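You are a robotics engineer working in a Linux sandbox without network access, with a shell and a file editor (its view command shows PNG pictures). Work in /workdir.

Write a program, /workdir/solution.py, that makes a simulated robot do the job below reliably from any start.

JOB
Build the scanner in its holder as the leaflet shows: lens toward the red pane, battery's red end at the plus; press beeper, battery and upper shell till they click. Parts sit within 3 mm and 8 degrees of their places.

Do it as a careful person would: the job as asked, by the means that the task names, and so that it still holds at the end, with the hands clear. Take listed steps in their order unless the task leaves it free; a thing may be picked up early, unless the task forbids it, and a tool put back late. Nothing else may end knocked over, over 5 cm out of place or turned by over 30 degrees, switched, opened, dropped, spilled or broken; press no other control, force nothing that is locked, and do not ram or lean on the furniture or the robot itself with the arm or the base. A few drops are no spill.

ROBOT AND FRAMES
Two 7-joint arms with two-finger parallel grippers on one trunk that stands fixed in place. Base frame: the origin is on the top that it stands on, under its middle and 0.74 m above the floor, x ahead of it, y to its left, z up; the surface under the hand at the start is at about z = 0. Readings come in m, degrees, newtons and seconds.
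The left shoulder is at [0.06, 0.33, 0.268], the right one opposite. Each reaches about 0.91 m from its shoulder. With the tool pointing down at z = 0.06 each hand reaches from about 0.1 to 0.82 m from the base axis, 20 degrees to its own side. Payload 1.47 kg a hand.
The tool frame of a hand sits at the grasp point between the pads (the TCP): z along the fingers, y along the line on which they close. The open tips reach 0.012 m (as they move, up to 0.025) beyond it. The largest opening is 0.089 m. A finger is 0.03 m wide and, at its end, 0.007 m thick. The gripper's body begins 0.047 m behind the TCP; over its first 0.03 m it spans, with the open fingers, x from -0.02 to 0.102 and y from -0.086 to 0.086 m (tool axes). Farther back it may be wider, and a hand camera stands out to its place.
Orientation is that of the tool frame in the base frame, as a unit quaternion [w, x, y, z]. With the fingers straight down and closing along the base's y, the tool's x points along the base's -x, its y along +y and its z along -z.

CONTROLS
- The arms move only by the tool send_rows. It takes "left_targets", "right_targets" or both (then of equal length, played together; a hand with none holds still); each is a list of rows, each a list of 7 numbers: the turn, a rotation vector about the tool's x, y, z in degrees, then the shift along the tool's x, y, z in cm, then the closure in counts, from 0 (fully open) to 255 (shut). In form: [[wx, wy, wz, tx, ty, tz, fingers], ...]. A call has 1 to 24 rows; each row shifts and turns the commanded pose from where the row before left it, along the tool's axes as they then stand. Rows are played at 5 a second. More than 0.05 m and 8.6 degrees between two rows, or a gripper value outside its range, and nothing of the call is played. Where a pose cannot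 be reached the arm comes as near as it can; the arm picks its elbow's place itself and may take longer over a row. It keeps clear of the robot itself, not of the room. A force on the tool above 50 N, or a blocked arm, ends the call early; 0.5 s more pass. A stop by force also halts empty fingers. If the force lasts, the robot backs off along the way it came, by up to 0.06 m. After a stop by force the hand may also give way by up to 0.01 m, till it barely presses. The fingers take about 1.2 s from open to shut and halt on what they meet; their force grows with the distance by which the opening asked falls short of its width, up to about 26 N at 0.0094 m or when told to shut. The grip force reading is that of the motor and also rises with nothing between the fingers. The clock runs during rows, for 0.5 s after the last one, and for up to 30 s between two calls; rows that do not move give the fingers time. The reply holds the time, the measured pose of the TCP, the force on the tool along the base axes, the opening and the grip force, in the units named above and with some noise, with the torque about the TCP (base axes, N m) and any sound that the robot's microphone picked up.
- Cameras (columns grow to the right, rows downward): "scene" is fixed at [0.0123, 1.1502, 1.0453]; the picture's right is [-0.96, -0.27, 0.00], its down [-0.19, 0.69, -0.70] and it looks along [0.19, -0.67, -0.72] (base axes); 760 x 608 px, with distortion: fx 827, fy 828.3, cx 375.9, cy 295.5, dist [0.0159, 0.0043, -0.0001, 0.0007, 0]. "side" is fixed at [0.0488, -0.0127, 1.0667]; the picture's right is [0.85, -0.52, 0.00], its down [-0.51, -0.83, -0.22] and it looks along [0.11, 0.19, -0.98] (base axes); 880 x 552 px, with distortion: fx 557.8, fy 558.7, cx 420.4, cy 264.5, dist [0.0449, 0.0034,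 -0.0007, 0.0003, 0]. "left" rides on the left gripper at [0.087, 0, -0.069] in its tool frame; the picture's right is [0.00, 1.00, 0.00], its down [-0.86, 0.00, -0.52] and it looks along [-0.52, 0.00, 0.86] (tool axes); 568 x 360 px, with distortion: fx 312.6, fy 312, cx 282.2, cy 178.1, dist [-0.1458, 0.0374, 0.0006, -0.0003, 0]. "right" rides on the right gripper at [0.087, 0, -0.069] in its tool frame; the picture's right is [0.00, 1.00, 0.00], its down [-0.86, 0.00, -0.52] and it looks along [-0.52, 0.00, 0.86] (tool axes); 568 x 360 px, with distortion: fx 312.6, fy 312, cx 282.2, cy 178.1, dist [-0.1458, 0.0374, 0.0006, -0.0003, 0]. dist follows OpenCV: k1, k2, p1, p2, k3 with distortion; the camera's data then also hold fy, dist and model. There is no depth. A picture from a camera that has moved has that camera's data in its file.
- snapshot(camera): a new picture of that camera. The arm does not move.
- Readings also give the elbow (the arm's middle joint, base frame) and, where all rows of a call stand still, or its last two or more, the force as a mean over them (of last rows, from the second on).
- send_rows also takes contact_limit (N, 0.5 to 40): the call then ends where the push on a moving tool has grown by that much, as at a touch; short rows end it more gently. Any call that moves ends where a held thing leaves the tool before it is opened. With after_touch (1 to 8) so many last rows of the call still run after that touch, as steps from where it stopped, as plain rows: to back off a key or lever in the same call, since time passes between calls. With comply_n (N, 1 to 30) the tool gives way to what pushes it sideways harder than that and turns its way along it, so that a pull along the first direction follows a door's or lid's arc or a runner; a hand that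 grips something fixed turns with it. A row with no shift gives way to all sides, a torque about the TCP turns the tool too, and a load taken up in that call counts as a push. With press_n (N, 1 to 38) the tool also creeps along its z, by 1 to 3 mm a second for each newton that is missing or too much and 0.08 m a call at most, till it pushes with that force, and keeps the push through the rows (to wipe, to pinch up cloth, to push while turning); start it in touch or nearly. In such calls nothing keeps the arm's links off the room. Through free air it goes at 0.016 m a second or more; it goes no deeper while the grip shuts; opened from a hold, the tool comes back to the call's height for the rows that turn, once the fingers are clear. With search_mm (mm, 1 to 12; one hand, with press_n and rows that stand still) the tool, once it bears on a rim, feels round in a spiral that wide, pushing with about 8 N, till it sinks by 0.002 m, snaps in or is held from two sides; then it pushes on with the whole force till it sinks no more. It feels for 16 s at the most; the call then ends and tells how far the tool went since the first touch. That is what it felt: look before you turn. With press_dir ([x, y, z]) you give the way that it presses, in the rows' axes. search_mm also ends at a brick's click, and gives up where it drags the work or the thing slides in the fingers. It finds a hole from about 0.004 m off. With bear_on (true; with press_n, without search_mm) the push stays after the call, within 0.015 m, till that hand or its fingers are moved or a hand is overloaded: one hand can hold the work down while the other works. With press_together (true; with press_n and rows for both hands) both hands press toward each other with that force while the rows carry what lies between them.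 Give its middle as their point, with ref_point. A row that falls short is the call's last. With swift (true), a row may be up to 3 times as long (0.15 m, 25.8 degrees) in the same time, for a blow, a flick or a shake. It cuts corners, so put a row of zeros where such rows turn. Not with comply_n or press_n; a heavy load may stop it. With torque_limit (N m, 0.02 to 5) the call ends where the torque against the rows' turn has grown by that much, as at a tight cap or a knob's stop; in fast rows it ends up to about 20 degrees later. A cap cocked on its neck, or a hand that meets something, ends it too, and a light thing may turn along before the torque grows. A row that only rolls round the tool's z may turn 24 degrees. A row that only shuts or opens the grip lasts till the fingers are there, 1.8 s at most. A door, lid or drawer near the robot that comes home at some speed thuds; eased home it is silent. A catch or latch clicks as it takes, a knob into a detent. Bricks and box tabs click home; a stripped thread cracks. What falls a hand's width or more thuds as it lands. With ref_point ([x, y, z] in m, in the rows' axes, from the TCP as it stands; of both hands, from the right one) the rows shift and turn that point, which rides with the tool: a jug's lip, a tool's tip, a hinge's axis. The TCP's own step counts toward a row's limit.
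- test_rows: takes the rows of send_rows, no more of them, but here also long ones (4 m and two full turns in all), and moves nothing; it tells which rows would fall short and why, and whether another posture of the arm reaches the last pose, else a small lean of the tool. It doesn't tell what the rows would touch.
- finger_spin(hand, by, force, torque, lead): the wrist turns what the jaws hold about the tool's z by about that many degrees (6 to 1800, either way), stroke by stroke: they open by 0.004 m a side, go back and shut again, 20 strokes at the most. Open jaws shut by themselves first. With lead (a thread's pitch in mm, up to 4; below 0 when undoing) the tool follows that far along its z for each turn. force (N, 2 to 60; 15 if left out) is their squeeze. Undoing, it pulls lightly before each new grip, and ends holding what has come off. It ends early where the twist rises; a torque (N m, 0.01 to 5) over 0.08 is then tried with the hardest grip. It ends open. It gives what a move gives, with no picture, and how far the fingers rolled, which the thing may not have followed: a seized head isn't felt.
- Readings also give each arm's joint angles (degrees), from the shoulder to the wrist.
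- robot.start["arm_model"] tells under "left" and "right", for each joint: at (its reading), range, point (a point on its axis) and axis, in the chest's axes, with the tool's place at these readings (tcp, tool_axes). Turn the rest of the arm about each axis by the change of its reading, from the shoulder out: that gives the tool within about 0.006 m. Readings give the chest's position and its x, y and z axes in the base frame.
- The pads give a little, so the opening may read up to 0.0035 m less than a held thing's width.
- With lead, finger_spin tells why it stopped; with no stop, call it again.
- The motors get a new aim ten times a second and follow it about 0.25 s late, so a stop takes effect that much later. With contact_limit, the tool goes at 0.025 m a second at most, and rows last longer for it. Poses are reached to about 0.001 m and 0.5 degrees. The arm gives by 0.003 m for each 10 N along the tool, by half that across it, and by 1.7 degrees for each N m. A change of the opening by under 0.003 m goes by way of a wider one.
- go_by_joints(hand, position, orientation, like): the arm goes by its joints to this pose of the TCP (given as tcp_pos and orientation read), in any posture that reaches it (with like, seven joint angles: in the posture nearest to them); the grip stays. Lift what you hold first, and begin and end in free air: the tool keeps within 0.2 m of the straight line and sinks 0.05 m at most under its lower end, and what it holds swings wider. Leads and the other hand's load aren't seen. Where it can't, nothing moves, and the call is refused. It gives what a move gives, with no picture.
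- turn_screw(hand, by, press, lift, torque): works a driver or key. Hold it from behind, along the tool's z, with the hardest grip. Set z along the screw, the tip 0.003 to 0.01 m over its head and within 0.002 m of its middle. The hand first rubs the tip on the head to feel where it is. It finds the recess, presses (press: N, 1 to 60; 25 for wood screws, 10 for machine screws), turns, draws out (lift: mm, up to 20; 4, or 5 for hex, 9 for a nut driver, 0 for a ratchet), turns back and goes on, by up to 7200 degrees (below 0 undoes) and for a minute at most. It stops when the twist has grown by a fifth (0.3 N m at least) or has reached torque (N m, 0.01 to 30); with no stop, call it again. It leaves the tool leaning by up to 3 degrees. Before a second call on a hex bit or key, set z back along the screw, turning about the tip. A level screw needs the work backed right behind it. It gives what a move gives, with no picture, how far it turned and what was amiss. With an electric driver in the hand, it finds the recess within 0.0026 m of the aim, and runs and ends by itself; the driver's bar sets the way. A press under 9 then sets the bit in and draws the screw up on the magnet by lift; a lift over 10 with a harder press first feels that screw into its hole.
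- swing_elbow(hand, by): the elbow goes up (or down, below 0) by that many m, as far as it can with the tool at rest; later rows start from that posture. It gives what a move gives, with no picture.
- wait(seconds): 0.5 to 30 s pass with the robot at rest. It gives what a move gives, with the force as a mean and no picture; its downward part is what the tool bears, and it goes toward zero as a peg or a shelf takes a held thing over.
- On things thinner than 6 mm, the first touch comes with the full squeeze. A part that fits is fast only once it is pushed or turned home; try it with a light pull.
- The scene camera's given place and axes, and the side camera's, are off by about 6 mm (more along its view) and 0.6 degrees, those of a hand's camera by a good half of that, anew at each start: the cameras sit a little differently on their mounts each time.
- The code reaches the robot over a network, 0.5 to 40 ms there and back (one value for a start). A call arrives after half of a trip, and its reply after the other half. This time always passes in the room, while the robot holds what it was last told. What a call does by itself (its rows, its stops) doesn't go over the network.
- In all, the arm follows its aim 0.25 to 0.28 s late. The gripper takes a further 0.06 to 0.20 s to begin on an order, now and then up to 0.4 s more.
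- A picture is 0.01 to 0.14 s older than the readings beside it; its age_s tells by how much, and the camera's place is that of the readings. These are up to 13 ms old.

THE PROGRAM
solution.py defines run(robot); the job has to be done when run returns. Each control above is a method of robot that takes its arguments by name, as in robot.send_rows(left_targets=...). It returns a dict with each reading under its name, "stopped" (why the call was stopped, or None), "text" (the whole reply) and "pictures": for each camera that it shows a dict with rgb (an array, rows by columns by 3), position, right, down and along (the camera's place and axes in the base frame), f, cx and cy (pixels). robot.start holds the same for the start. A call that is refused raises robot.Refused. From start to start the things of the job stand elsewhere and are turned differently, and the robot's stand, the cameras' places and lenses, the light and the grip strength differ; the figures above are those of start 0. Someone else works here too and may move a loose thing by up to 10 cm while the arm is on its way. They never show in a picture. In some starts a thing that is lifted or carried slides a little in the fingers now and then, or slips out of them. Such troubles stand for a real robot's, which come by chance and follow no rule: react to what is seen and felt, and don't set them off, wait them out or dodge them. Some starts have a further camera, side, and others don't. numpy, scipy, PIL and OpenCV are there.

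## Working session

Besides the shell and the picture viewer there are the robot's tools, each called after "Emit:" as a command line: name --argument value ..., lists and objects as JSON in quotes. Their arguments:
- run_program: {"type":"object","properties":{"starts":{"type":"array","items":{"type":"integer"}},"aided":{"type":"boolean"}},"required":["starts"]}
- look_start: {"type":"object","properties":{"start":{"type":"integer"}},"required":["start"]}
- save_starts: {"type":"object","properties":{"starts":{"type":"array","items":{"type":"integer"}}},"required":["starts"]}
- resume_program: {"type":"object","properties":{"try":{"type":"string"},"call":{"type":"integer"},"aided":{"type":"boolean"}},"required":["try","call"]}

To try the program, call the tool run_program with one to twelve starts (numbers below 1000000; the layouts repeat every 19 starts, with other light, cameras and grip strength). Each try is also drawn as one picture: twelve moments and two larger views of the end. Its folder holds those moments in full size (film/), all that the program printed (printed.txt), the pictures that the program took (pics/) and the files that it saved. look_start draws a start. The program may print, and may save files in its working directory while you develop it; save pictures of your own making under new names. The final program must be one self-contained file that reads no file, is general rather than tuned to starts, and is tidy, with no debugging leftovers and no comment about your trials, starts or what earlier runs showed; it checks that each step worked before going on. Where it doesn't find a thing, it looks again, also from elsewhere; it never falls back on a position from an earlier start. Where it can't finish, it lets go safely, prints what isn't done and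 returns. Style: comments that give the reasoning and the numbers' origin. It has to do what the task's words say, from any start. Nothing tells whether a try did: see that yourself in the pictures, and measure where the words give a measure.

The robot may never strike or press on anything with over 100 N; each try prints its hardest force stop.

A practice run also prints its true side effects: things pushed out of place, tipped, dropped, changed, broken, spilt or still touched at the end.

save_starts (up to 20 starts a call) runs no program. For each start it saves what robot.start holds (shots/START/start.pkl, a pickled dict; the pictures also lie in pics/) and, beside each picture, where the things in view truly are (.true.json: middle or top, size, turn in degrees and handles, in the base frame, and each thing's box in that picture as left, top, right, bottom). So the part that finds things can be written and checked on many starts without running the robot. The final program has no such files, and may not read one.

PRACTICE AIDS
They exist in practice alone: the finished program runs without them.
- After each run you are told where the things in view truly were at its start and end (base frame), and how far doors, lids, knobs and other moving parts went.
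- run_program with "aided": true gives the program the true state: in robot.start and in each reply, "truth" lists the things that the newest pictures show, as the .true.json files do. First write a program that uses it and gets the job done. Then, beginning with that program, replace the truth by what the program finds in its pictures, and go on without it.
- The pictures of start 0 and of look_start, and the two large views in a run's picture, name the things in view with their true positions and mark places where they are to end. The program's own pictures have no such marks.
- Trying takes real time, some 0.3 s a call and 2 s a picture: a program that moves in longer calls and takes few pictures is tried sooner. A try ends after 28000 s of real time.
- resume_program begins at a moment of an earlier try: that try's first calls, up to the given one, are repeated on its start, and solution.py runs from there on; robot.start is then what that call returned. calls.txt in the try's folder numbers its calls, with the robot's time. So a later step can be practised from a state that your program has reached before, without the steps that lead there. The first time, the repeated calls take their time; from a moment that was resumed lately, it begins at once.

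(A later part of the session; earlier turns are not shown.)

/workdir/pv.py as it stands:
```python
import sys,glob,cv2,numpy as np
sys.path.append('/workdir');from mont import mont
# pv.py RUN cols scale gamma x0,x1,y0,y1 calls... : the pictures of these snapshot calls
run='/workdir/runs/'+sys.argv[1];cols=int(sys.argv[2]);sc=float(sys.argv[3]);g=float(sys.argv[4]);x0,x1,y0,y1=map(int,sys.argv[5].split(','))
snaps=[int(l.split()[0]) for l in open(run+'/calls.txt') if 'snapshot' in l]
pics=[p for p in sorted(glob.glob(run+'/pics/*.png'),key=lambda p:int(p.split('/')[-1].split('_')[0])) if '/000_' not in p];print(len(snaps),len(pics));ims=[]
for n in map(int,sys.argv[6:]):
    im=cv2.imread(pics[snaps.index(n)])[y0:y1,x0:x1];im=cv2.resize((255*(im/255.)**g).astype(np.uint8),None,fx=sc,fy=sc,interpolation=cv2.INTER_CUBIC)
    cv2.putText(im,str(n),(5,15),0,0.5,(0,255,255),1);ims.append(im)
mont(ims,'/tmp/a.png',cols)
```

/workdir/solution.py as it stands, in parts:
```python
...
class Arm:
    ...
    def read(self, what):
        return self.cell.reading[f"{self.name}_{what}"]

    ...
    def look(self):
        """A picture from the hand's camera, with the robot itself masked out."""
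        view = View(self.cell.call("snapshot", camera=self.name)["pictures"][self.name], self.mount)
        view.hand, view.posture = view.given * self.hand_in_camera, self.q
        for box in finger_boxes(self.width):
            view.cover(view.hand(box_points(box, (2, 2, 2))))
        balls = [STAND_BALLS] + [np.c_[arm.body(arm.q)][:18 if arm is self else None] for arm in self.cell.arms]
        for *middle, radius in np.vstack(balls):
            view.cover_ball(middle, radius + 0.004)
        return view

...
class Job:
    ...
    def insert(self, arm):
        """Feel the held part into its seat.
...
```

Emit:
run_program --starts '[85,100,97,83,84]'

```text
start 85: the program ran to its end; ended at 598 s after 416 calls; force stops 0; side effects: none; picture: runs/051_start85/film.png
truly, at the start (base frame, m): lower scanner shell middle [0.285, 0.113, 0.011], turned -59.0 degrees; red scanner pane middle [0.211, -0.255, 0.02], turned -107.0 degrees; green lamp lens middle [0.254, -0.269, 0.02], turned -107.0 degrees; charging contact plate middle [0.297, -0.282, 0.02], turned -107.0 degrees; scan engine middle [0.379, -0.315, 0.011], turned 115.0 degrees; green circuit board middle [0.373, -0.388, 0.009], turned -172.0 degrees; white trigger switch middle [0.446, -0.262, 0.011], turned 61.0 degrees; orange trigger middle [0.318, -0.172, 0.011], turned -134.0 degrees; black beeper middle [0.141, -0.175, 0.008], turned -88.0 degrees; blue battery middle [0.238, -0.32, 0.017], turned -107.0 degrees; upper scanner shell middle [0.392, 0.315, 0.009], turned 119.0 degrees; leaflet middle [0.58, -0.008, 0.133], turned -89.0 degrees; small parts rack middle [0.247, -0.292, 0.008], turned -107.0 degrees
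truly, at the end (base frame, m): lower scanner shell middle [0.306, -0.05, 0.023], turned -90.0 degrees; red scanner pane middle [0.372, -0.008, 0.029], turned -15.0 degrees; green lamp lens middle [0.374, -0.068, 0.029], turned 74.0 degrees; charging contact plate middle [0.223, -0.07, 0.029], turned -90.0 degrees; scan engine middle [0.367, -0.026, 0.028], turned -105.0 degrees; green circuit board middle [0.356, -0.067, 0.03], turned -105.0 degrees; white trigger switch middle [0.319, -0.07, 0.028], turned -90.0 degrees; orange trigger middle [0.319, -0.051, 0.028], turned -90.0 degrees; black beeper middle [0.352, -0.076, 0.03], turned -62.0 degrees; blue battery middle [0.269, -0.07, 0.029], turned -90.0 degrees; upper scanner shell middle [0.306, -0.05, 0.038], turned -89.0 degrees; small parts rack middle [0.247, -0.292, 0.008], turned -107.0 degrees
The scanner is built.

start 100: the program ran to its end; ended at 783 s after 397 calls; force stops 0; side effects: none; picture: runs/051_start100/film.png
truly, at the start (base frame, m): lower scanner shell middle [0.205, 0.199, 0.011], turned 103.0 degrees; red scanner pane middle [0.099, -0.126, 0.02], turned -76.0 degrees; green lamp lens middle [0.143, -0.115, 0.02], turned -76.0 degrees; charging contact plate middle [0.187, -0.104, 0.02], turned -76.0 degrees; scan engine middle [0.31, -0.295, 0.011], turned 101.0 degrees; green circuit board middle [0.159, -0.289, 0.009], turned -174.0 degrees; white trigger switch middle [0.441, -0.24, 0.011], turned -131.0 degrees; orange trigger middle [0.222, -0.377, 0.011], turned -15.0 degrees; black beeper middle [0.289, -0.261, 0.008], turned -3.0 degrees; blue battery middle [0.156, -0.167, 0.017], turned -76.0 degrees; upper scanner shell middle [0.313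, 0.383, 0.009], turned -70.0 degrees; leaflet middle [0.552, -0.002, 0.133], turned -87.0 degrees; small parts rack middle [0.149, -0.139, 0.008], turned -76.0 degrees
truly, at the end (base frame, m): lower scanner shell middle [0.256, 0.051, 0.023], turned -90.0 degrees; red scanner pane middle [0.321, 0.093, 0.029], turned -16.0 degrees; green lamp lens middle [0.323, 0.032, 0.029], turned -106.0 degrees; charging contact plate middle [0.187, -0.104, 0.02], turned -76.0 degrees; scan engine middle [0.316, 0.075, 0.028], turned -105.0 degrees; green circuit board middle [0.305, 0.034, 0.03], turned -105.0 degrees; white trigger switch middle [0.441, -0.24, 0.011], turned -131.0 degrees; orange trigger middle [0.222, -0.377, 0.011], turned -15.0 degrees; black beeper middle [0.342, -0.307, 0.006], turned 54.0 degrees; blue battery middle [0.156, -0.167, 0.017], turned -76.0 degrees; upper scanner shell middle [0.313, 0.383, 0.009], turned -70.0 degrees
Trying again: the beeper slipped out of the fingers.
Stopped: too many attempts went wrong.
Not fitted: beeper, trigger switch, trigger, battery, contact plate, upper shell.

start 97: the program ran to its end; ended at 643 s after 435 calls; force stops 0; side effects: none; picture: runs/051_start97/film.png
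truly, at the start (base frame, m): lower scanner shell middle [0.266, 0.286, 0.011], turned -97.0 degrees; red scanner pane middle [0.138, -0.136, 0.02], turned -88.0 degrees; green lamp lens middle [0.183, -0.134, 0.02], turned -88.0 degrees; charging contact plate middle [0.228, -0.133, 0.02], turned -88.0 degrees; scan engine middle [0.18, -0.263, 0.011], turned 40.0 degrees; green circuit board middle [0.461, -0.241, 0.009], turned 52.0 degrees; white trigger switch middle [0.257, -0.054, 0.011], turned 60.0 degrees; orange trigger middle [0.36, 0.19, 0.011], turned -60.0 degrees; black beeper middle [0.343, -0.239, 0.008], turned -168.0 degrees; blue battery middle [0.185, -0.188, 0.017], turned -88.0 degrees; upper scanner shell middle [0.303, 0.492, 0.009], turned -109.0 degrees; leaflet middle [0.538, 0.093, 0.133], turned -93.0 degrees; small parts rack middle [0.184, -0.159, 0.008], turned -88.0 degrees
truly, at the end (base frame, m): lower scanner shell middle [0.306, 0.05, 0.023], turned -90.0 degrees; red scanner pane middle [0.372, 0.093, 0.029], turned -15.0 degrees; green lamp lens middle [0.374, 0.032, 0.029], turned -105.0 degrees; charging contact plate middle [0.224, 0.03, 0.029], turned 90.0 degrees; scan engine middle [0.366, 0.075, 0.028], turned -105.0 degrees; green circuit board middle [0.355, 0.034, 0.03], turned -105.0 degrees; white trigger switch middle [0.318, 0.031, 0.028], turned -90.0 degrees; orange trigger middle [0.319, 0.05, 0.028], turned -90.0 degrees; blue battery middle [0.269, 0.031, 0.029], turned -90.0 degrees; upper scanner shell middle [0.306, 0.05, 0.038], turned -90.0 degrees
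The scanner is built.

start 83: the program ran to its end; ended at 677 s after 462 calls; force stops 0; side effects: none; picture: runs/051_start83/film.png
truly, at the start (base frame, m): lower scanner shell middle [0.37, 0.196, 0.011], turned 36.0 degrees; red scanner pane middle [0.258, -0.164, 0.02], turned -75.0 degrees; green lamp lens middle [0.301, -0.152, 0.02], turned -75.0 degrees; charging contact plate middle [0.345, -0.14, 0.02], turned -75.0 degrees; scan engine middle [0.274, -0.281, 0.011], turned 49.0 degrees; green circuit board middle [0.059, -0.144, 0.009], turned -162.0 degrees; white trigger switch middle [0.446, -0.105, 0.011], turned -159.0 degrees; orange trigger middle [0.169, 0.08, 0.011], turned 126.0 degrees; black beeper middle [0.164, -0.309, 0.008], turned -80.0 degrees; blue battery middle [0.315, -0.204, 0.017], turned -75.0 degrees; upper scanner shell middle [0.364, 0.485, 0.009], turned -1.0 degrees; leaflet middle [0.588, -0.028, 0.133], turned -88.0 degrees; small parts rack middle [0.308, -0.176, 0.008], turned -75.0 degrees
truly, at the end (base frame, m): lower scanner shell middle [0.306, 0.05, 0.023], turned -90.0 degrees; red scanner pane middle [0.371, 0.093, 0.029], turned 165.0 degrees; green lamp lens middle [0.375, 0.032, 0.029], turned 75.0 degrees; charging contact plate middle [0.224, 0.029, 0.029], turned -90.0 degrees; scan engine middle [0.367, 0.074, 0.028], turned -105.0 degrees; green circuit board middle [0.356, 0.033, 0.03], turned -105.0 degrees; white trigger switch middle [0.318, 0.03, 0.028], turned 91.0 degrees; orange trigger middle [0.319, 0.05, 0.028], turned -89.0 degrees; black beeper middle [0.352, 0.025, 0.03], turned 92.0 degrees; blue battery middle [0.269, 0.03, 0.029], turned -90.0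 degrees; upper scanner shell middle [0.306, 0.05, 0.038], turned -89.0 degrees; small parts rack middle [0.308, -0.176, 0.008], turned -75.0 degrees
Trying again: the left arm was stopped on its way.
The scanner is built.

start 84: the program ran to its end; ended at 649 s after 451 calls; force stops 0; side effects: none; picture: runs/051_start84/film.png
truly, at the start (base frame, m): lower scanner shell middle [0.336, 0.22, 0.011], turned 96.0 degrees; red scanner pane middle [0.307, -0.155, 0.02], turned -89.0 degrees; green lamp lens middle [0.352, -0.155, 0.02], turned -89.0 degrees; charging contact plate middle [0.397, -0.154, 0.02], turned -89.0 degrees; scan engine middle [0.385, -0.071, 0.011], turned 154.0 degrees; green circuit board middle [0.132, -0.035, 0.009], turned -167.0 degrees; white trigger switch middle [0.555, -0.321, 0.011], turned -167.0 degrees; orange trigger middle [0.472, -0.048, 0.011], turned -118.0 degrees; black beeper middle [0.109, -0.229, 0.008], turned -112.0 degrees; blue battery middle [0.353, -0.208, 0.017], turned -89.0 degrees; upper scanner shell middle [0.321, 0.413, 0.009], turned 147.0 degrees; leaflet middle [0.604, 0.07, 0.133], turned -90.0 degrees; small parts rack middle [0.353, -0.18, 0.008], turned -89.0 degrees
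truly, at the end (base frame, m): lower scanner shell middle [0.306, 0.05, 0.023], turned -90.0 degrees; red scanner pane middle [0.371, 0.092, 0.029], turned 165.0 degrees; green lamp lens middle [0.374, 0.031, 0.029], turned 75.0 degrees; charging contact plate middle [0.224, 0.029, 0.029], turned 90.0 degrees; scan engine middle [0.366, 0.074, 0.028], turned -105.0 degrees; green circuit board middle [0.356, 0.033, 0.03], turned -105.0 degrees; white trigger switch middle [0.318, 0.03, 0.028], turned -90.0 degrees; orange trigger middle [0.318, 0.049, 0.028], turned -90.0 degrees; black beeper middle [0.352, 0.025, 0.03], turned -49.0 degrees; blue battery middle [0.269, 0.03, 0.029], turned -90.0 degrees; upper scanner shell middle [0.306, 0.05, 0.038], turned -90.0 degrees; small parts rack middle [0.353, -0.18, 0.008], turned -89.0 degrees
The scanner is built.
```

```bash
cp /workdir/solution.py /workdir/dev/final_051.py
```

```text
(no output)
```

```bash
cd /workdir; awk '$2>280' runs/051_start100/calls.txt | awk '{printf "%s:%s:%s ", $1,$2,substr($4,1,4)}'; echo; sed -n '/def confirm/,/def hover/p' solution.py; grep -n "ATTEMPTS\|REPEATS" solution.py
```

```text
188:280.3:send 189:281.2:send 190:283.2:send 191:284.5:send 192:284.5:snap 193:286.3:send 194:288.1:go_b 195:288.1:test 196:289.4:send 197:293.4:send 198:294.8:send 199:296.5:send 200:299.4:go_b 201:301.9:go_b 202:303.9:go_b 203:303.9:snap 204:306.1:send 205:306.2:test 206:308.4:send 207:308.5:snap 208:310.1:send 209:311.0:send 210:312.3:send 211:313.2:send 212:314.8:send 213:314.8:snap 214:316.5:send 215:317.8:go_b 216:317.8:test 217:319.0:send 218:319.0:snap 219:320.1:send 220:321.0:send 221:323.9:send 222:325.4:send 223:326.5:send 224:327.6:send 225:329.0:send 226:331.4:go_b 227:333.4:send 228:333.4:snap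 229:336.4:go_b 230:336.5:snap 231:339.6:go_b 232:339.6:snap 233:348.7:go_b 234:348.7:snap 235:350.8:send 236:350.9:test 237:352.4:send 238:352.4:snap 239:353.6:send 240:354.9:send 241:355.9:send 242:357.4:send 243:357.4:snap 244:359.2:send 245:360.3:send 246:362.5:go_b 247:364.4:send 248:364.4:snap 249:367.5:go_b 250:367.6:snap 251:370.6:go_b 252:370.7:snap 253:373.7:go_b 254:373.7:snap 255:375.7:go_b 256:377.9:go_b 257:377.9:snap 258:381.1:go_b 259:381.1:snap 260:388.5:go_b 261:388.5:snap 262:390.8:go_b 263:390.8:snap 264:393.3:go_b 265:393.3:snap 266:395.5:go_b 267:395.5:snap 268:404.4:go_b 269:406.5:go_b 270:410.1:go_b 271:410.1:snap 272:417.6:go_b 273:419.8:go_b 274:422.4:go_b 275:422.4:snap 276:428.8:go_b 277:431.4:go_b 278:435.0:go_b 279:435.0:snap 280:443.0:go_b 281:445.2:go_b 282:447.2:go_b 283:447.2:snap 284:452.7:go_b 285:455.1:go_b 286:458.7:go_b 287:458.7:snap 288:467.4:go_b 289:470.4:go_b 290:472.2:go_b 291:472.3:snap 292:479.5:go_b 293:481.7:go_b 294:485.3:go_b 295:485.4:snap 296:492.7:go_b 297:495.5:go_b 298:497.7:go_b 299:497.7:snap 300:503.1:go_b 301:506.0:go_b 302:509.6:go_b 303:509.6:snap 304:517.1:go_b 305:519.8:go_b 306:521.8:go_b 307:521.9:snap 308:528.8:go_b 309:530.6:go_b 310:534.2:go_b 311:534.2:snap 312:541.5:go_b 313:544.6:go_b 314:546.7:go_b 315:546.7:snap 316:552.8:go_b 317:555.9:go_b 318:559.5:go_b 319:559.5:snap 320:566.8:go_b 321:569.7:go_b 322:571.7:go_b 323:571.7:snap 324:579.3:go_b 325:581.6:go_b 326:585.2:go_b 327:585.2:snap 328:593.5:go_b 329:595.3:go_b 330:597.0:go_b 331:598.8:go_b 332:598.9:snap 333:600.8:send 334:600.8:test 335:602.4:send 336:602.4:snap 337:604.1:send 338:612.0:go_b 339:614.1:go_b 340:617.7:go_b 341:617.7:snap 342:625.2:go_b 343:627.5:go_b 344:630.0:go_b 345:630.0:snap 346:638.4:go_b 347:640.4:go_b 348:644.0:go_b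 349:644.0:snap 350:652.3:go_b 351:655.2:go_b 352:658.3:go_b 353:658.3:snap 354:659.4:send 355:659.4:test 356:661.0:send 357:661.0:snap 358:662.9:send 359:669.3:go_b 360:672.4:go_b 361:675.9:go_b 362:676.0:snap 363:683.9:go_b 364:686.8:go_b 365:689.7:go_b 366:689.7:snap 367:695.5:go_b 368:697.4:go_b 369:699.1:go_b 370:702.7:go_b 371:702.7:snap 372:710.3:go_b 373:712.6:go_b 374:715.0:go_b 375:715.0:snap 376:721.4:go_b 377:724.0:go_b 378:727.5:go_b 379:727.5:snap 380:736.3:go_b 381:739.5:go_b 382:741.3:go_b 383:741.3:snap 384:746.9:go_b 385:749.9:go_b 386:753.5:go_b 387:753.5:snap 388:761.3:go_b 389:763.7:go_b 390:766.3:go_b 391:766.4:snap 392:773.7:go_b 393:776.0:go_b 394:779.6:go_b 395:779.6:snap 396:783.4:go_b 
    def confirm(self, pick, expected):
        """Look at the part from the hand above it; returns the picture and the part's pose."""
        part, view = pick.grip.part, pick.arm.look()
        if part in self.racked:
            self.refit_rack([view])
            expected = min(part.twins(self.places[part]), key=lambda twin: twin.gap(expected)[1])
        if view.shows(expected(part.points)).sum() < 30:
            return view, expected  # a hand that leans back looks past it
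        share, pose = self.table.track(part, expected, view)
        marks = view.marks(part, pose, self.table.others(part, pose.t))
        # Marks make up for the faint edges of a mirroring part. Their lack in this one view does not
        # overrule a search, which has seen them from all sides.
        if share + 0.2 * max(marks, 0) < FITS or (marks < NO_MARKS and part not in self.table.lost):
            self.give_up_on(part, expected.t, Moved)
        pose = min(part.twins(pose), key=lambda twin: twin.gap(expected)[1])
        if part is BEEPER and pose.tilt < 45:
            pose = Pose(expected.R, pose.t)  # it is round, so any heading will do
        self.places[part] = pose
        self.racked.discard(part)
        distance, angle = pose.gap(pick.pose)
        if distance > 8 * MM or angle > 15:
            raise Moved
        return view, pose

    def pick(self, pick):
        """Take a part, looking twice on the way down."""
        arm, grip, part = pick.arm, copy.copy(pick.grip), pick.grip.part
        arm.travel(above(pick.pose * grip.tool), pick.q)
        first, pose = self.confirm(pick, pick.pose)
        arm.open_to(grip.width + pick.spare)
        arm.check_way(pose * grip.tool)
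        depth = pose(part.corners)[:, 2].max() - lowest_tip(pose * grip.tool, grip.width)
        arm.move(backed_off(pose * grip.tool, depth + 0.019), settle=2)
        second, nearer = self.confirm(pick, pose)
        fits = [refine(part, guess, [first, second], FLAT, (3, 2, 1.5), self.table.others(part, pose.t))
                for guess in [nearer] + [pose] * (pose.gap(nearer)[0] < 5 * MM)]
        both = max(fits, key=lambda fit: fit[1])[0]
        pose = Pose(pose.R if part is BEEPER and pose.tilt < 45 else both.R, both.t)
        target = pose * grip.tool
        arm.align(backed_off(target, depth + 4 * MM))
        landed = arm.feel(target, 5, step=0.003)
        # The joints' friction may leave the hand short, and a flat part has no millimetre to spare.
        if not landed and depth < 5 * MM:
            arm.feel(target.raised(-2.5 * MM), 2)
        elif not landed and arm.pose.t[2] > target.t[2] + 0.5 * MM:
            arm.feel(target, 3)
        if arm.pose.t[2] < target.t[2] + 2 * MM:
            arm.set_fingers(SHUT)
        if arm.closure != SHUT or abs(arm.width - grip.width) > 2.5 * MM:
            arm.barred.append(target)
            self.give_up_on(part, pose.t, Failed(f"the fingers did not get a proper hold of the {part.name}"))
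        # The pads centre and square the part; along and up the pads it stays where it was seen.
        held = grip.tool.inv()
        held.t[::2] = (arm.pose.inv() * pose).t[::2]
        grip.tool, arm.load = held.inv(), grip
        grip.seen = refine(part, held, [arm.look().from_hand()], (1e-3, 3, 3, 0.2, 0.2, 0.5), (3, 2, 1.5))[0]
        del self.places[part]
        self.table.lost.pop(part, None)
        self.searches = 0

    def check_hold(self, arm):
        """Follow a part that has slid between the pads, by comparing with its picture at the pick.

        One camera cannot tell a slide along the pads from one across them, so it is taken to be
        downward or upward: that is how weight and pushes act. Returns the picture.
        """
        grip, view = arm.load, arm.look()
        down = -view.hand.R[2] * (1, 0, 1)
        fits = [refine(grip.part, grip.seen.shifted(down * slide * MM), [view.from_hand()],
                       (0.3, 0.3, 1.5, 1e-3, 2, 1e-3), (2.5, 1.5, 1.5)) for slide in range(-4, 13, 2)]
        seen, share = max(fits, key=lambda fit: fit[1] - 8 * fit[0].gap(grip.seen)[0])
        slide = (seen.t - grip.seen.t) @ down
        if share < FITS or abs(arm.width - grip.width) > 2.5 * MM:
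            grip.seen = None
            raise Failed(f"the {grip.part.name} has turned in the fingers")
        if abs(slide) > 1.5 * MM:  # less is within the scatter of the fit
            grip.tool = grip.tool.inv().shifted(down * slide).inv()
            grip.seen = grip.seen.shifted(down * slide)
        return view

    def put_down(self, put):
        """Set the held part down on the mat, by feel."""
        arm, part, grip = put.arm, put.grip.part, put.arm.load
        target = put.pose * put.grip.tool
        arm.travel(above(target), put.q)
        arm.check_way(target)
        arm.move(target.raised(0.025))
        # It may have slid far up between the pads, so the way ends only where their tips are on the table.
        if not arm.feel(target.raised(-lowest_tip(target, arm.width) - 6 * MM), 3):
            raise Failed(f"the {part.name} did not meet the table")
        self.places[part] = standing(part, Pose(put.pose.R, (arm.pose * grip.tool.inv()).t))
        if grip.seen is None or abs(arm.pose.t[2] - target.t[2]) > 4 * MM:
            self.table.lose(part, self.places[part].t)
        arm.open_to(arm.width + put.spare)
        arm.rise()

    def hover(self, arm, again):
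1672:ATTEMPTS, REPEATS = 30, 6  # for one part: in all (a new plan after a look counts), and ending the same way
2168:        for _ in range(ATTEMPTS):
2177:                if failures[str(trouble)] == REPEATS:
```

View /workdir/runs/051_start100/film.png

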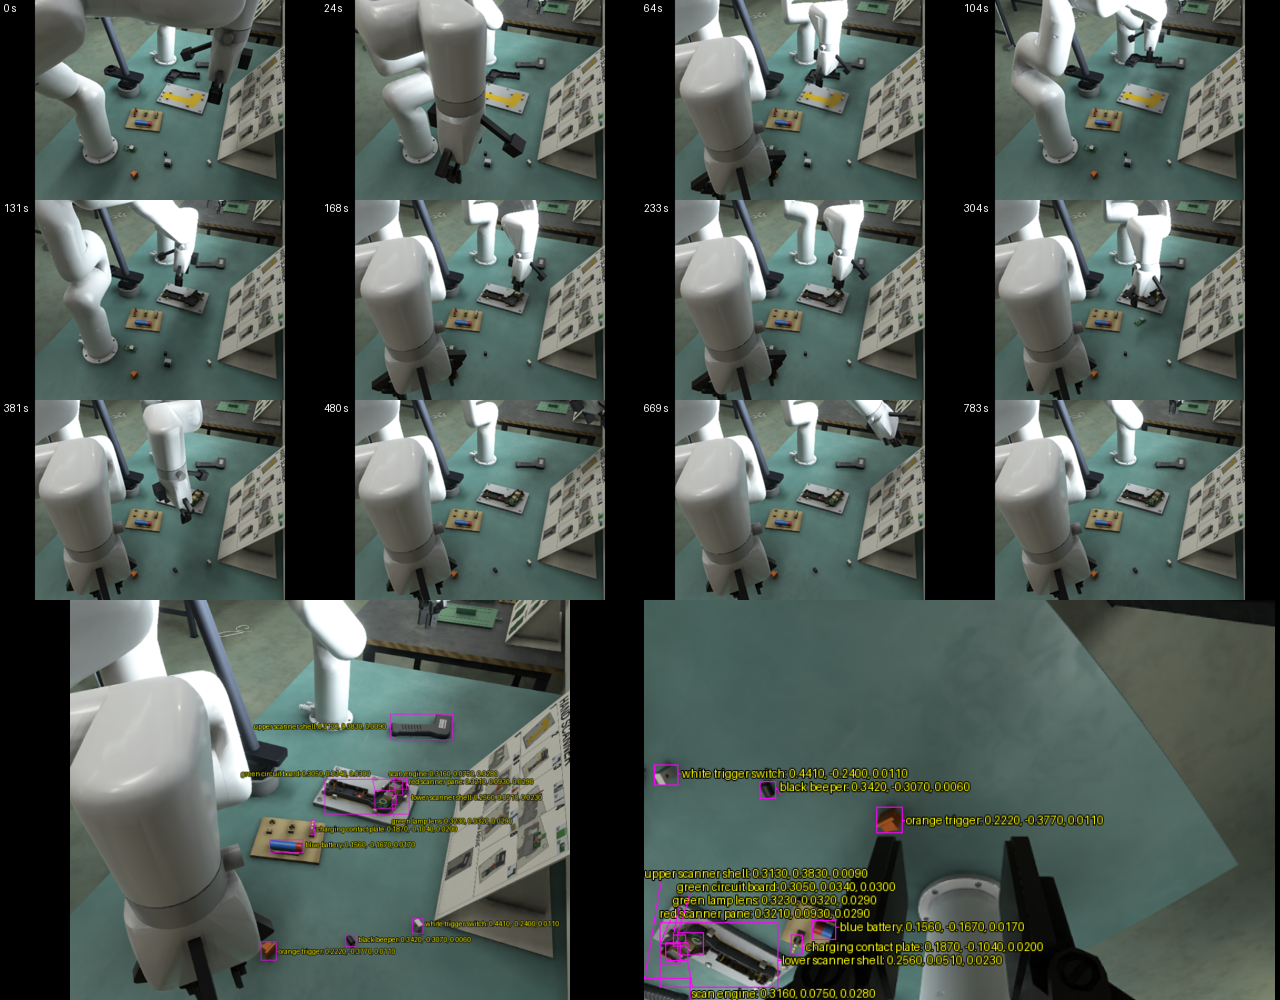

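```bash
cd /workdir; python3 pv.py 051_start100 4 0.66 0.7 0,568,0,360 243 257 259 261 263 265 267 271 275 279 283 287 291 295 332 336; sed -n '/    def track/,/    def [a-z_]*(/p' solution.py; sed -n '/    def search/,/def give_up_on/p' solution.py; sed -n '/    def pinches/,/^# ----/p' solution.py
```

```text
100 100
    def track(self, shape, expected, view):
        """(edge share, pose) of a thing seen from close by, at or near its expected pose.

        Edges alone keep hold of things that mirror or are partly out of view; the colours catch a
        thing that is shifted or faces another way.
        """
        finder, others = Finder(shape, Pose(expected.R)), self.others(shape, expected.t)
        pose, share = refine(shape, expected, [view], FLAT, (6, 4, 2.5, 1.5), others)
        *spot, level = pose.t - spin(UP, (pose * finder.rest.inv()).yaw) @ finder.rest.t
        score = Finder.rate(shape, pose, view)
        score2, share2, pose2 = finder.examine(view, np.array(spot), level, others)
        # Colours cannot place a thing to a few mm, so they only count between poses that differ by more.
        differs = np.greater(pose.gap(pose2), (8 * MM, 30)).any()
        better = share2 + differs * (score2 - score) > share + 0.03 and share2 > share - 0.1
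        return (share2, pose2) if better else (share, pose)


CHANCE = 0.3  # the share of edges that fit in a wrong pose
QUARTER_TURNS = Rotation.create_group("O").as_matrix()  # the 24 turns of a cube


class Volume:
    """How much some views say, for each cell of a box of space, that a lost part is there (0 to 1).

    The views must know what is plain in them. Only a spot that has the part's colours in all views
    that show it gets near 1; the inside of the table and of known things gets 0.
    """

    def __init__(self, table, part, colours, views, low, high, pitch):
    def search(self, part):
        """Find a part that may lie anyhow: first round where it was lost, then all over the table."""
        around, holder, tried = self.table.lost.get(part), [], []
        # Each search that did not lead to a hold makes the next look from other sides, need a better find
        # to end early, and settle for a fainter one in the end: bare metal on the steel holder gets 0.7.
        turn, enough = (0, 30, -30)[self.searches % 3], 1.05 + 0.1 * self.searches
        best = max(LIKELY - 0.1 * self.searches, 0.6), None
        if self.searches % 3 == 0:
            self.barren = []  # in between, each search goes on to fainter leads
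        self.searches += 1
        for wide in (False, True)[around is None or part in self.racked:]:  # the whole rack may have moved
            if not holder and (wide or np.linalg.norm(around[:2] - self.holder_middle[:2]) < 0.22):
                holder = self.holder_again()
            if wide and best[1] is None and holder and self.sits(part, holder):
                self.places[part] = self.goal(part)  # it slipped just over its seat, and fell right in
                return
            if wide:
                views = self.survey()
                self.take_stock(views)  # what is noted of the others may be wrong or stale, and so hide it
            else:
                views = self.look_round(around * (1, 1, 0), 3, 0.22, 10, turn)[1]  # these show 15 cm round it
            spots = [self.places.pop(part)(part.middle)] if part in self.places else []
            self.racked.discard(part)
            spots += list(leads(self.table, part, self.knowing(views) + holder))
            if around is not None:  # it may well lie where it was lost, and not stand out there
                spots.insert(1, np.r_[around[:2], self.table.floor(around) + 0.008])
            for spot in spots:
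                if len(tried) >= 3 + 4 * wide or any(np.linalg.norm(spot - old) < 0.02 for old in tried + self.barren):
                    continue
                tried.append(spot)
                # Slanting views also show the marks on the part's sides.
                views = self.look_round(spot, 4, TRAVEL_HEIGHT, -12, turn)[1]
                if len(views) > 1:
                    if self.table.floor(spot) == RACK_TOP * MM:
                        self.refit_rack(views)
                    views = self.knowing(views) + holder * (self.table.floor(spot) == PLATE_TOP * MM)
                    merit, pose = locate(self.table, part, views, spot, self.cell.random)
                    best = max(best, (merit, pose), key=lambda found: found[0])
                    self.barren += [spot] * int(merit < 0.5)
                if best[0] > enough:
                    break
            if best[0] > enough:
                break
        if best[1] is None:
            raise Failed(f"the {part.name} was not found")
        self.places[part] = self.table.foot_first(part, best[1])

    # Handling

    def goal(self, part):
        nest = self.places[HOLDER] * at(0, 0, PLATE_TOP)
        return nest if part is LOWER else (self.places[LOWER] if LOWER in self.done else nest) * part.seat

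    def give_up_on(self, part, spot, trouble):
    def pinches(self, pose, axes, rest):
        """(merit, grip) of the best grips with these tool axes: a central one, and one set off to
        each side. The merit is the length of the part's edges on a pad, in mm, less some penalties."""
        part, release = self.part, tipped(rest, axes)
        # A part rights itself from half the angle at which it would tip over. A flat one cannot
        # overshoot, and does so from nearly all of it.
        tipping = np.degrees(np.arctan2(*(part.size @ abs(np.c_[np.cross(rest.R[2], axes[:, 1]), rest.R[2]]))))
        if release.gap(rest)[1] > (tipping / 2 if tipping < 65 else tipping - 8):
            return []
        stride = len(part.points) // 400 + 1
        points, centre = part.points[::stride] @ axes, part.grip.t @ axes
        spots = grid(centre[0] + np.arange(-30, 31, 1.2) * MM, points[:, 2].min() + np.arange(1, 30, 0.6) * MM)
        x, z = spots.reshape(-1, 2, 1).transpose(1, 0, 2)
        # The hand may be a millimetre or so off: the pads may then meet more, or hold less.
        spanned = (abs(points[:, 0] - x) < 17 * MM) & (points[:, 2] < z + 1.5 * MM)
        held = (abs(points[:, 0] - x) < 14.5 * MM) & (points[:, 2] < z - MM)
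        low, high = (side * np.where(spanned, side * points[:, 1], 1).min(1, keepdims=True) for side in (1, -1))
        touch = 1.2 * stride * np.minimum((held & (points[:, 1] < low + 0.6 * MM)).sum(1),
                                          (held & (points[:, 1] > high - 0.6 * MM)).sum(1))
        x, z, low, high, touch = (a[(touch > 3) & (high - low < WIDEST)[:, 0]] for a in (x, z, low, high, touch))

        def pads(spare):
            px, py, pz = box_points(np.array([(-15.5, 0, -16), (15.5, 7.5 + spare / 2 / MM, 0)]) * MM, (17, 6, 3)).T
            return np.hstack([np.dstack([x + px, y, z + pz]) for y in (high + py, low - py)]) @ axes.T

        # Where the fingers meet the table first, the part has to fall the rest of the way.
        fall = np.maximum(-standing(part, release)(pads(0))[..., 2].min(1), 0) / MM
        gaps = np.array([self.relief.gap(pose(pads(spare))).min(1) for spare in SPARES])
        merit = np.where(gaps > -0.2 * MM, np.minimum(gaps / TIP_GAP, 1) + 500 * np.c_[[*SPARES]], -np.inf).max(0)
        merit += 0.8 * np.minimum((z[:, 0] - points[:, 2].min()) / MM, 6) - 5  # a shallow pinch slips off
        merit += np.where(fall < 6, np.minimum(touch, 25) - 15 * (fall + release.gap(rest)[1]) / tipping, -np.inf)
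        found = []
        for aside in (0, 9 * MM, -9 * MM):
            order = np.argsort((1500 if aside else 200) * abs(x[:, 0] - centre[0] - aside) - merit)
            for i in order[:min(np.isfinite(merit).sum(), 60):2]:
                width = high[i, 0] - low[i, 0]
                tool = Pose(axes, axes @ (x[i, 0], low[i, 0] + width / 2, z[i, 0] - tip_reach(width)))
                if self.is_free(pose * tool, (width, width + SPARES[-1])):
                    if all(tool.gap(grip.tool)[0] > 4 * MM for _, grip in found):
                        found.append((merit[i] - 400 * abs(aside), Grip(part, tool, width, rest)))
                    break
        return found

    def handles(self, pose, stage):
        """The picks, best first, after which the part can be set down in a rest of that stage."""
        found = []
        for y in np.vstack([pose.R.T, -pose.R.T]):
            if abs(y[2]) > 0.65:
                continue
            z = unit(y * y[2] - UP)
            for lean in LEANS:
                axes = pose.R.T @ np.c_[np.cross(y, z), y, z] @ spin([0, 1, 0], lean)
                for merit, grip in (way for rest in RESTS[stage] if abs(rest.R[2] @ axes[:, 1]) < 0.1
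                                    for way in self.pinches(pose, axes, rest)):
                    picks = self.picks(self.arms, grip, pose)
                    found += [(pick.cost + abs(lean) / 25 - merit / 5, pick) for pick in picks]
        return [pick for _, pick in sorted(found, key=lambda way: way[0])]

    def free_spots(self, near):
        """Spots on the mat with room round them for the part and the fingers, nearest first."""
        spots = box_points([(0.2, -0.45, 0), (0.47, 0.57, 0)], (10, 35, 1))
        radius = np.linalg.norm(self.part.corners[:, :2], axis=1).max()
        room = np.minimum(self.table.distance(spots), self.table.inset(spots)) - 0.05
        room = np.minimum(room, self.relief.room(spots)) - radius
        spots, room = spots[room > 0.02], room[room > 0.02]
        cost = np.linalg.norm(spots - near, axis=1) + 3 * np.maximum(0.05 - room, 0)
        chosen = []
        for spot in spots[np.argsort(cost)]:
            if all(np.linalg.norm(spot - other) > 0.055 for other in chosen):
                chosen.append(spot)
        return chosen[:8]

    def puts(self, arm, grip, near):
        """Ways to set the gripped part down on free spots. Their poses are those in which it comes to
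        rest, and their grips tell where the hand is against those when it lets go."""
        part, spare = self.part, SPARES[0]
        hand = standing(part, tipped(grip.rest, grip.tool.R)) * grip.tool
        hand = hand.raised(max(-lowest_tip(hand, grip.width), 0))
        rest = standing(part, grip.rest)
        grip = Grip(part, rest.inv() * hand, grip.width)
        for spot in self.free_spots(near):
            poses = [Pose.flat(*spot, yaw) * rest for yaw in range(0, 360, 30)]
            found = [put for pose in poses if self.is_free(pose * grip.tool, [grip.width + spare])
                     for put in self.reach(arm, grip, pose, spare)]
            yield from sorted(found, key=lambda put: put.cost)[:6]

    def relay(self, pose):
        """A (pick, put) that leaves the part as near to upright as can be, and handy for the next
        step. None if there is none."""
        for stage in range(len(RESTS)):
            for pick in self.handles(pose, stage)[:12]:
                for put in self.puts(pick.arm, pick.grip, (pose.t + 2 * self.goal.t) / 3):
                    if put.cost < 3 and self.is_handy(put.pose, stage):
                        return pick, put
        return None

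    def is_handy(self, pose, stage):
        """Whether the part can be seated from there, or be brought a stage on, with reach to spare."""
        picks = self.handles(pose, stage - 1) if stage else self.direct(pose) or ()
        return any(pick.cost < 1 + stage / 2 for pick in picks[:1])


# -------------------------------------------------------------------------------------------------
```

View /tmp/a.png

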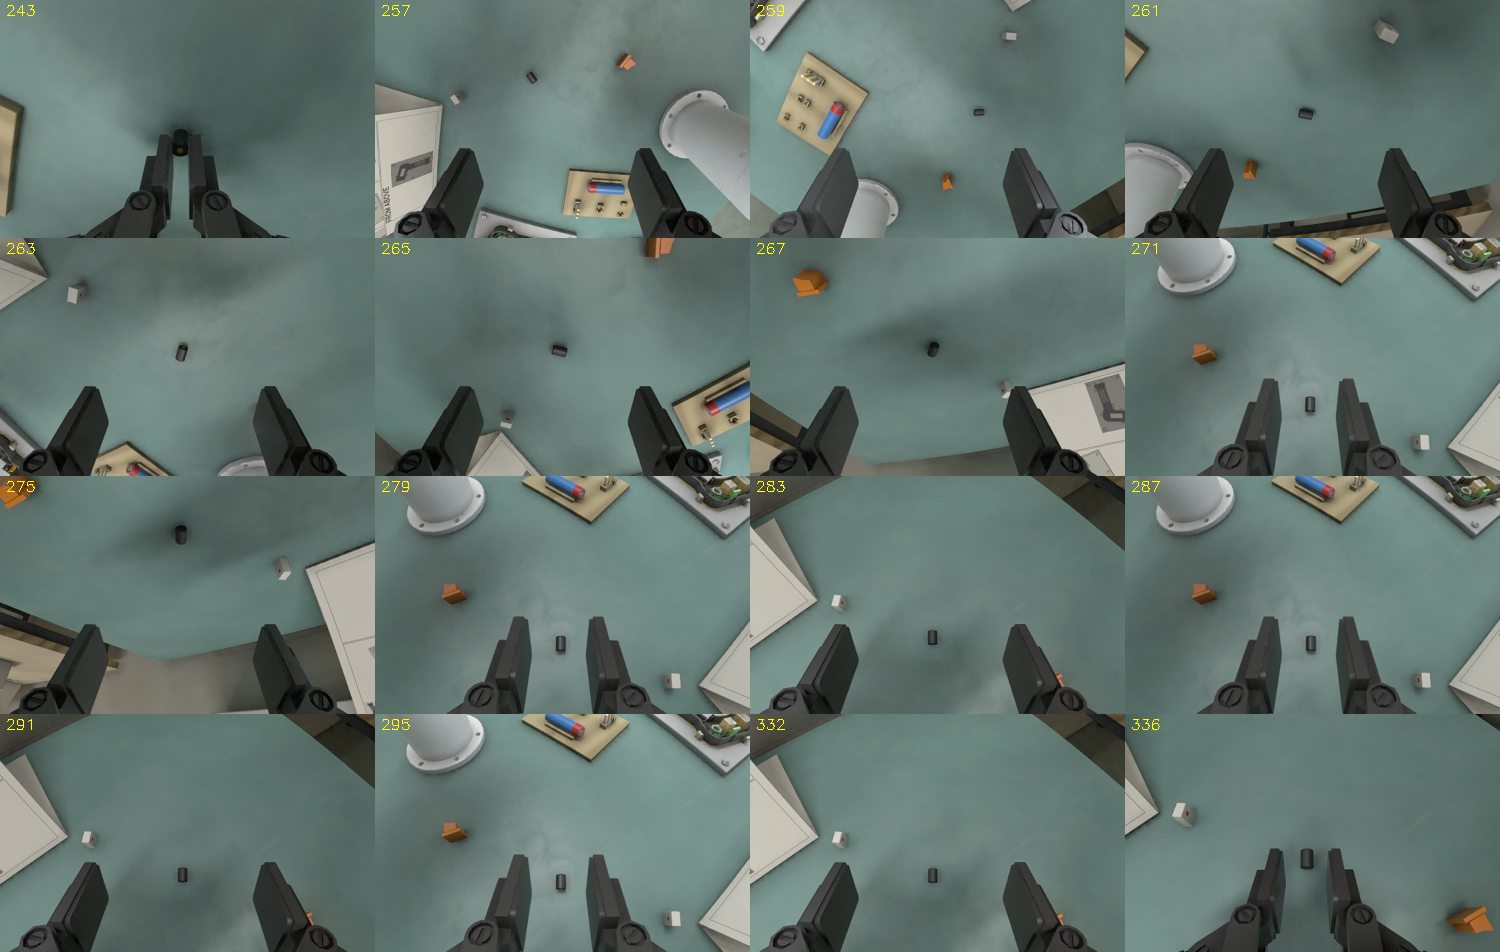

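```bash
cd /workdir; sed -n '/^class View/,/def project/p' solution.py | head -40; sed -n '/^class Finder/,/^class Table/p' solution.py | sed -n '1,95p'; cat > /tmp/t.py <<'E'
import sys,glob,json,cv2,numpy as np
sys.path.insert(0,'/workdir'); from solution import *
run='/workdir/runs/051_start100'
snaps=[int(l.split()[0]) for l in open(run+'/calls.txt') if 'snapshot' in l]
pics=[p for p in sorted(glob.glob(run+'/pics/*.png'),key=lambda p:int(p.split('/')[-1].split('_')[0])) if '/000_' not in p]
print(open(pics[snaps.index(271)][:-4]+'.json').read())
E
python3 /tmp/t.py; grep -n "^class Table" -A22 solution.py; grep -n "\.track(" solution.py
```

```text
class View:
    """One picture, with its camera's geometry; free marks the pixels that the robot does not cover."""

    def __init__(self, picture, mount):
        self.rgb, self.mount = np.asarray(picture["rgb"]), mount
        axes = np.array([picture["right"], picture["down"], picture["along"]], float).T
        self.given = Pose(Rotation.from_matrix(axes).as_matrix(), picture["position"])
        self.focal = np.array([picture["f"], picture.get("fy", picture["f"])], float)
        self.centre = np.array([picture["cx"], picture["cy"]], float)
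        self.dist = np.array(picture.get("dist", np.zeros(5)), float)
        self.free = np.ones(self.rgb.shape[:2], bool)
        self.image = cv2.GaussianBlur(self.rgb.astype(np.float32), (0, 0), 0.6)
        self.hand = self.posture = self.hues = self.plain = None
        self.maps, self.leeway = {}, 0.0

    @property
    def pose(self):
        return self.given * self.mount.fix

    def from_hand(self):
        """The same picture with the tool frame in place of the base frame."""
        view = copy.copy(self)
        view.given = self.hand.inv() * self.given
        return view

    def project(self, points):
class Finder:
    """Finds one shape, lying one way up, by its colours and then by its edges."""

    def __init__(self, shape, rest=Pose()):
        self.shape = shape
        coloured = rest(np.vstack([p.corners for p in shape.prisms if p.colour]))
        low, high = coloured.min(0), coloured.max(0)
        self.rest = rest.shifted(-np.r_[(low + high)[:2] / 2, low[2]])
        self.size, self.height = np.linalg.norm((high - low)[:2]), high[2] - low[2]
        self.breadth = np.sqrt(np.sort(high - low)[1:].prod())
        self.pitch = max(self.size / 40, 0.8 * MM)

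    def spots(self, view, region):
        """Places where a patch of the shape's size has its colours and the surroundings have not, and how clearly."""
        pitch = max(self.breadth / 8, 2 * MM)
        xy = grid(np.arange(*region[:2], pitch), np.arange(*region[2:], pitch))
        points = np.dstack([xy, np.full(xy.shape[:2], self.height / 2)])
        like = np.max(list(view.likeness(self.shape.colours, points).values()), 0)
        inner, outer = (cv2.GaussianBlur(like, (0, 0), k * self.breadth / pitch) for k in (0.3, 0.8))
        peak = np.where(inner > UNSEEN + 0.02, inner - outer, 0)
        found = (peak >= cv2.dilate(peak, np.ones((7, 7)))) & (peak > 0.08)
        return points[found], peak[found]

    def match(self, view, spot, level, yaws, slack, pitch):
        """The best (score, spot, yaw) within slack of a spot. The score is the likeness of the shape's
        patches to their colours, less that of a halo round the shape."""
        half, play = int((0.55 * self.size + 0.6 * self.height) / pitch) + 4, int(slack / pitch) + 1
        steps = np.arange(-half - play, half + play + 1) * pitch
        points = np.dstack([spot + grid(steps, steps), np.full((len(steps),) * 2, level + self.height / 2)])
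        maps = view.likeness(self.shape.colours, points)
        anything = np.max(list(maps.values()), 0)
        rays, best = points[play:-play, play:-play].reshape(-1, 3) - view.pose.t, (-np.inf, spot, 0.0)
        for yaw in yaws:
            pose = Pose.flat(*spot, level, yaw) * self.rest
            met, colour = self.shape.paint(pose.inv()(view.pose.t), rays @ pose.R)
            met, colour = met.reshape(2 * half + 1, -1), colour.reshape(2 * half + 1, -1)
            halo = np.float32((cv2.dilate(np.uint8(met), np.ones((7, 7))) > 0) & ~met)
            score = -cv2.matchTemplate(anything, halo, cv2.TM_CCORR) / (halo.sum() + 1e-6)
            patches = {name: np.float32(colour == name) for name in maps}
            # Weighing by the root of the area lets small marks tell one end of a thing from the other.
            total = sum(np.sqrt(patch.sum()) for patch in patches.values())
            for name, patch in patches.items():
                score += cv2.matchTemplate(maps[name], patch, cv2.TM_CCORR) / (np.sqrt(patch.sum()) * total + 1e-6)
            _, top, _, cell = cv2.minMaxLoc(score)
            if top > best[0]:
                best = top, spot + (np.array(cell) - play) * pitch, yaw
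        return best

    @staticmethod
    def rate(shape, pose, view):
        """The colour score of a shape in just this pose."""
        finder = Finder(shape, Pose(pose.R))
        *spot, level = pose.t - finder.rest.t
        return finder.match(view, np.array(spot), level, [0.0], 0, finder.pitch)[0]

    def examine(self, view, spot, level, others):
        """(colour score, edge share, pose) of the shape near a spot, standing on that level."""
        yaws = np.arange(0, 360, 15.0)
        score, spot, yaw = self.match(view, spot, level, yaws, 0.35 * self.size + 0.004, 1.6 * self.pitch)
        for step in (6.0, 2.0) if score > 0.05 else ():
            yaws = yaw + np.array([-step, 0, step])
            score, spot, yaw = self.match(view, spot, level, yaws, 3 * self.pitch, self.pitch)
        pose = Pose.flat(*spot, level, yaw) * self.rest
        if score < 0.1:
            return score, 0.0, pose
        reach = np.clip(1.5 * self.pitch / view.pixel_size(pose.t), 2.5, 10)
        pose, share = refine(self.shape, pose, [view], FLAT, (reach, max(reach / 2, 2), 1.5), others)
        return score, share, pose


# Measured in the pictures: how far the window sill juts out over the mat's far edge, and the aisle
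# between the mat and the benches on either side, which bear things up to that height.
SILL, AISLE, NEIGHBOURS = 0.06, 0.2, 0.2
# A sighting's merit is its colour score plus its share of fitting edges. The right thing gets 1.1
# to 1.8, a wrong one mostly less than 1.
SURE, LIKELY = 1.5, 0.9
# The ways a part can lie, by stages: upright, on its four sides, upside down.
RESTS = [[Pose()], [about_x(90), about_x(-90), about_y(90), about_y(-90)], [about_x(180)]]


def standing(shape, pose, level=0.0):
    """The pose moved up or down till the shape stands on that level."""
    return pose.raised(level - pose(shape.corners)[:, 2].min())


class Relief:
    """The heights of things over the table in cells of 1 mm, widened by a margin (mm)."""

    CORNER = np.array([-0.3, -0.9])

    def __init__(self, things, margin):
        heights = np.zeros((1900, 1200), np.float32)
        solids = [pose(solid.corners) for shape, pose in things for solid in shape.solids]
        for corners in sorted(solids, key=lambda c: c[:, 2].max()):
            cells, half = self.cells(corners), len(corners) // 2
{"position": [0.3771, -0.3327, 0.2356], "right": [0.5772, 0.8166, 0.0012], "down": [0.7458, -0.5266, -0.408], "along": [-0.3325, 0.2364, -0.913], "f": 312.6, "cx": 282.2, "cy": 178.1, "fy": 312.0, "dist": [-0.1458, 0.0374, 0.0006, -0.0003, 0], "model": "radial", "age_s": 0.036}
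774:class Table:
775-    """Where things are, as far as the pictures have shown."""
776-
777-    def __init__(self):
778-        self.places = {}
779-        self.lost = {}  # for each part that has no place, the spot near which it was last
780-        self.mat = np.array([(-0.1, -0.6), (0.67, 0.6)])  # two opposite corners; a careful guess till it is seen
781-
782-    def lose(self, part, spot):
783-        self.places.pop(part, None)
784-        self.lost[part] = np.array(spot)
785-
786-    def foot_first(self, part, pose):
787-        """A plain plate looks the same upside down. One that has toppled has its foot nearer to where it was lost."""
788-        if part not in (PANE, LENS):
789-            return pose
790-        spot = self.lost.get(part, pose.t)
791-        return min(pose, part.turned(pose, about_x(180).R),
792-                   key=lambda guess: np.linalg.norm((guess.t - spot)[:2]) + 3 * guess.t[2])
793-
794-    def others(self, but=None, near=None):
795-        return [(shape, pose) for shape, pose in self.places.items() if shape is not but
796-                and (near is None or np.linalg.norm(pose(shape.corners) - near, axis=1).min() < 0.1)]
1861:        share, pose = self.table.track(part, expected, view)
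```

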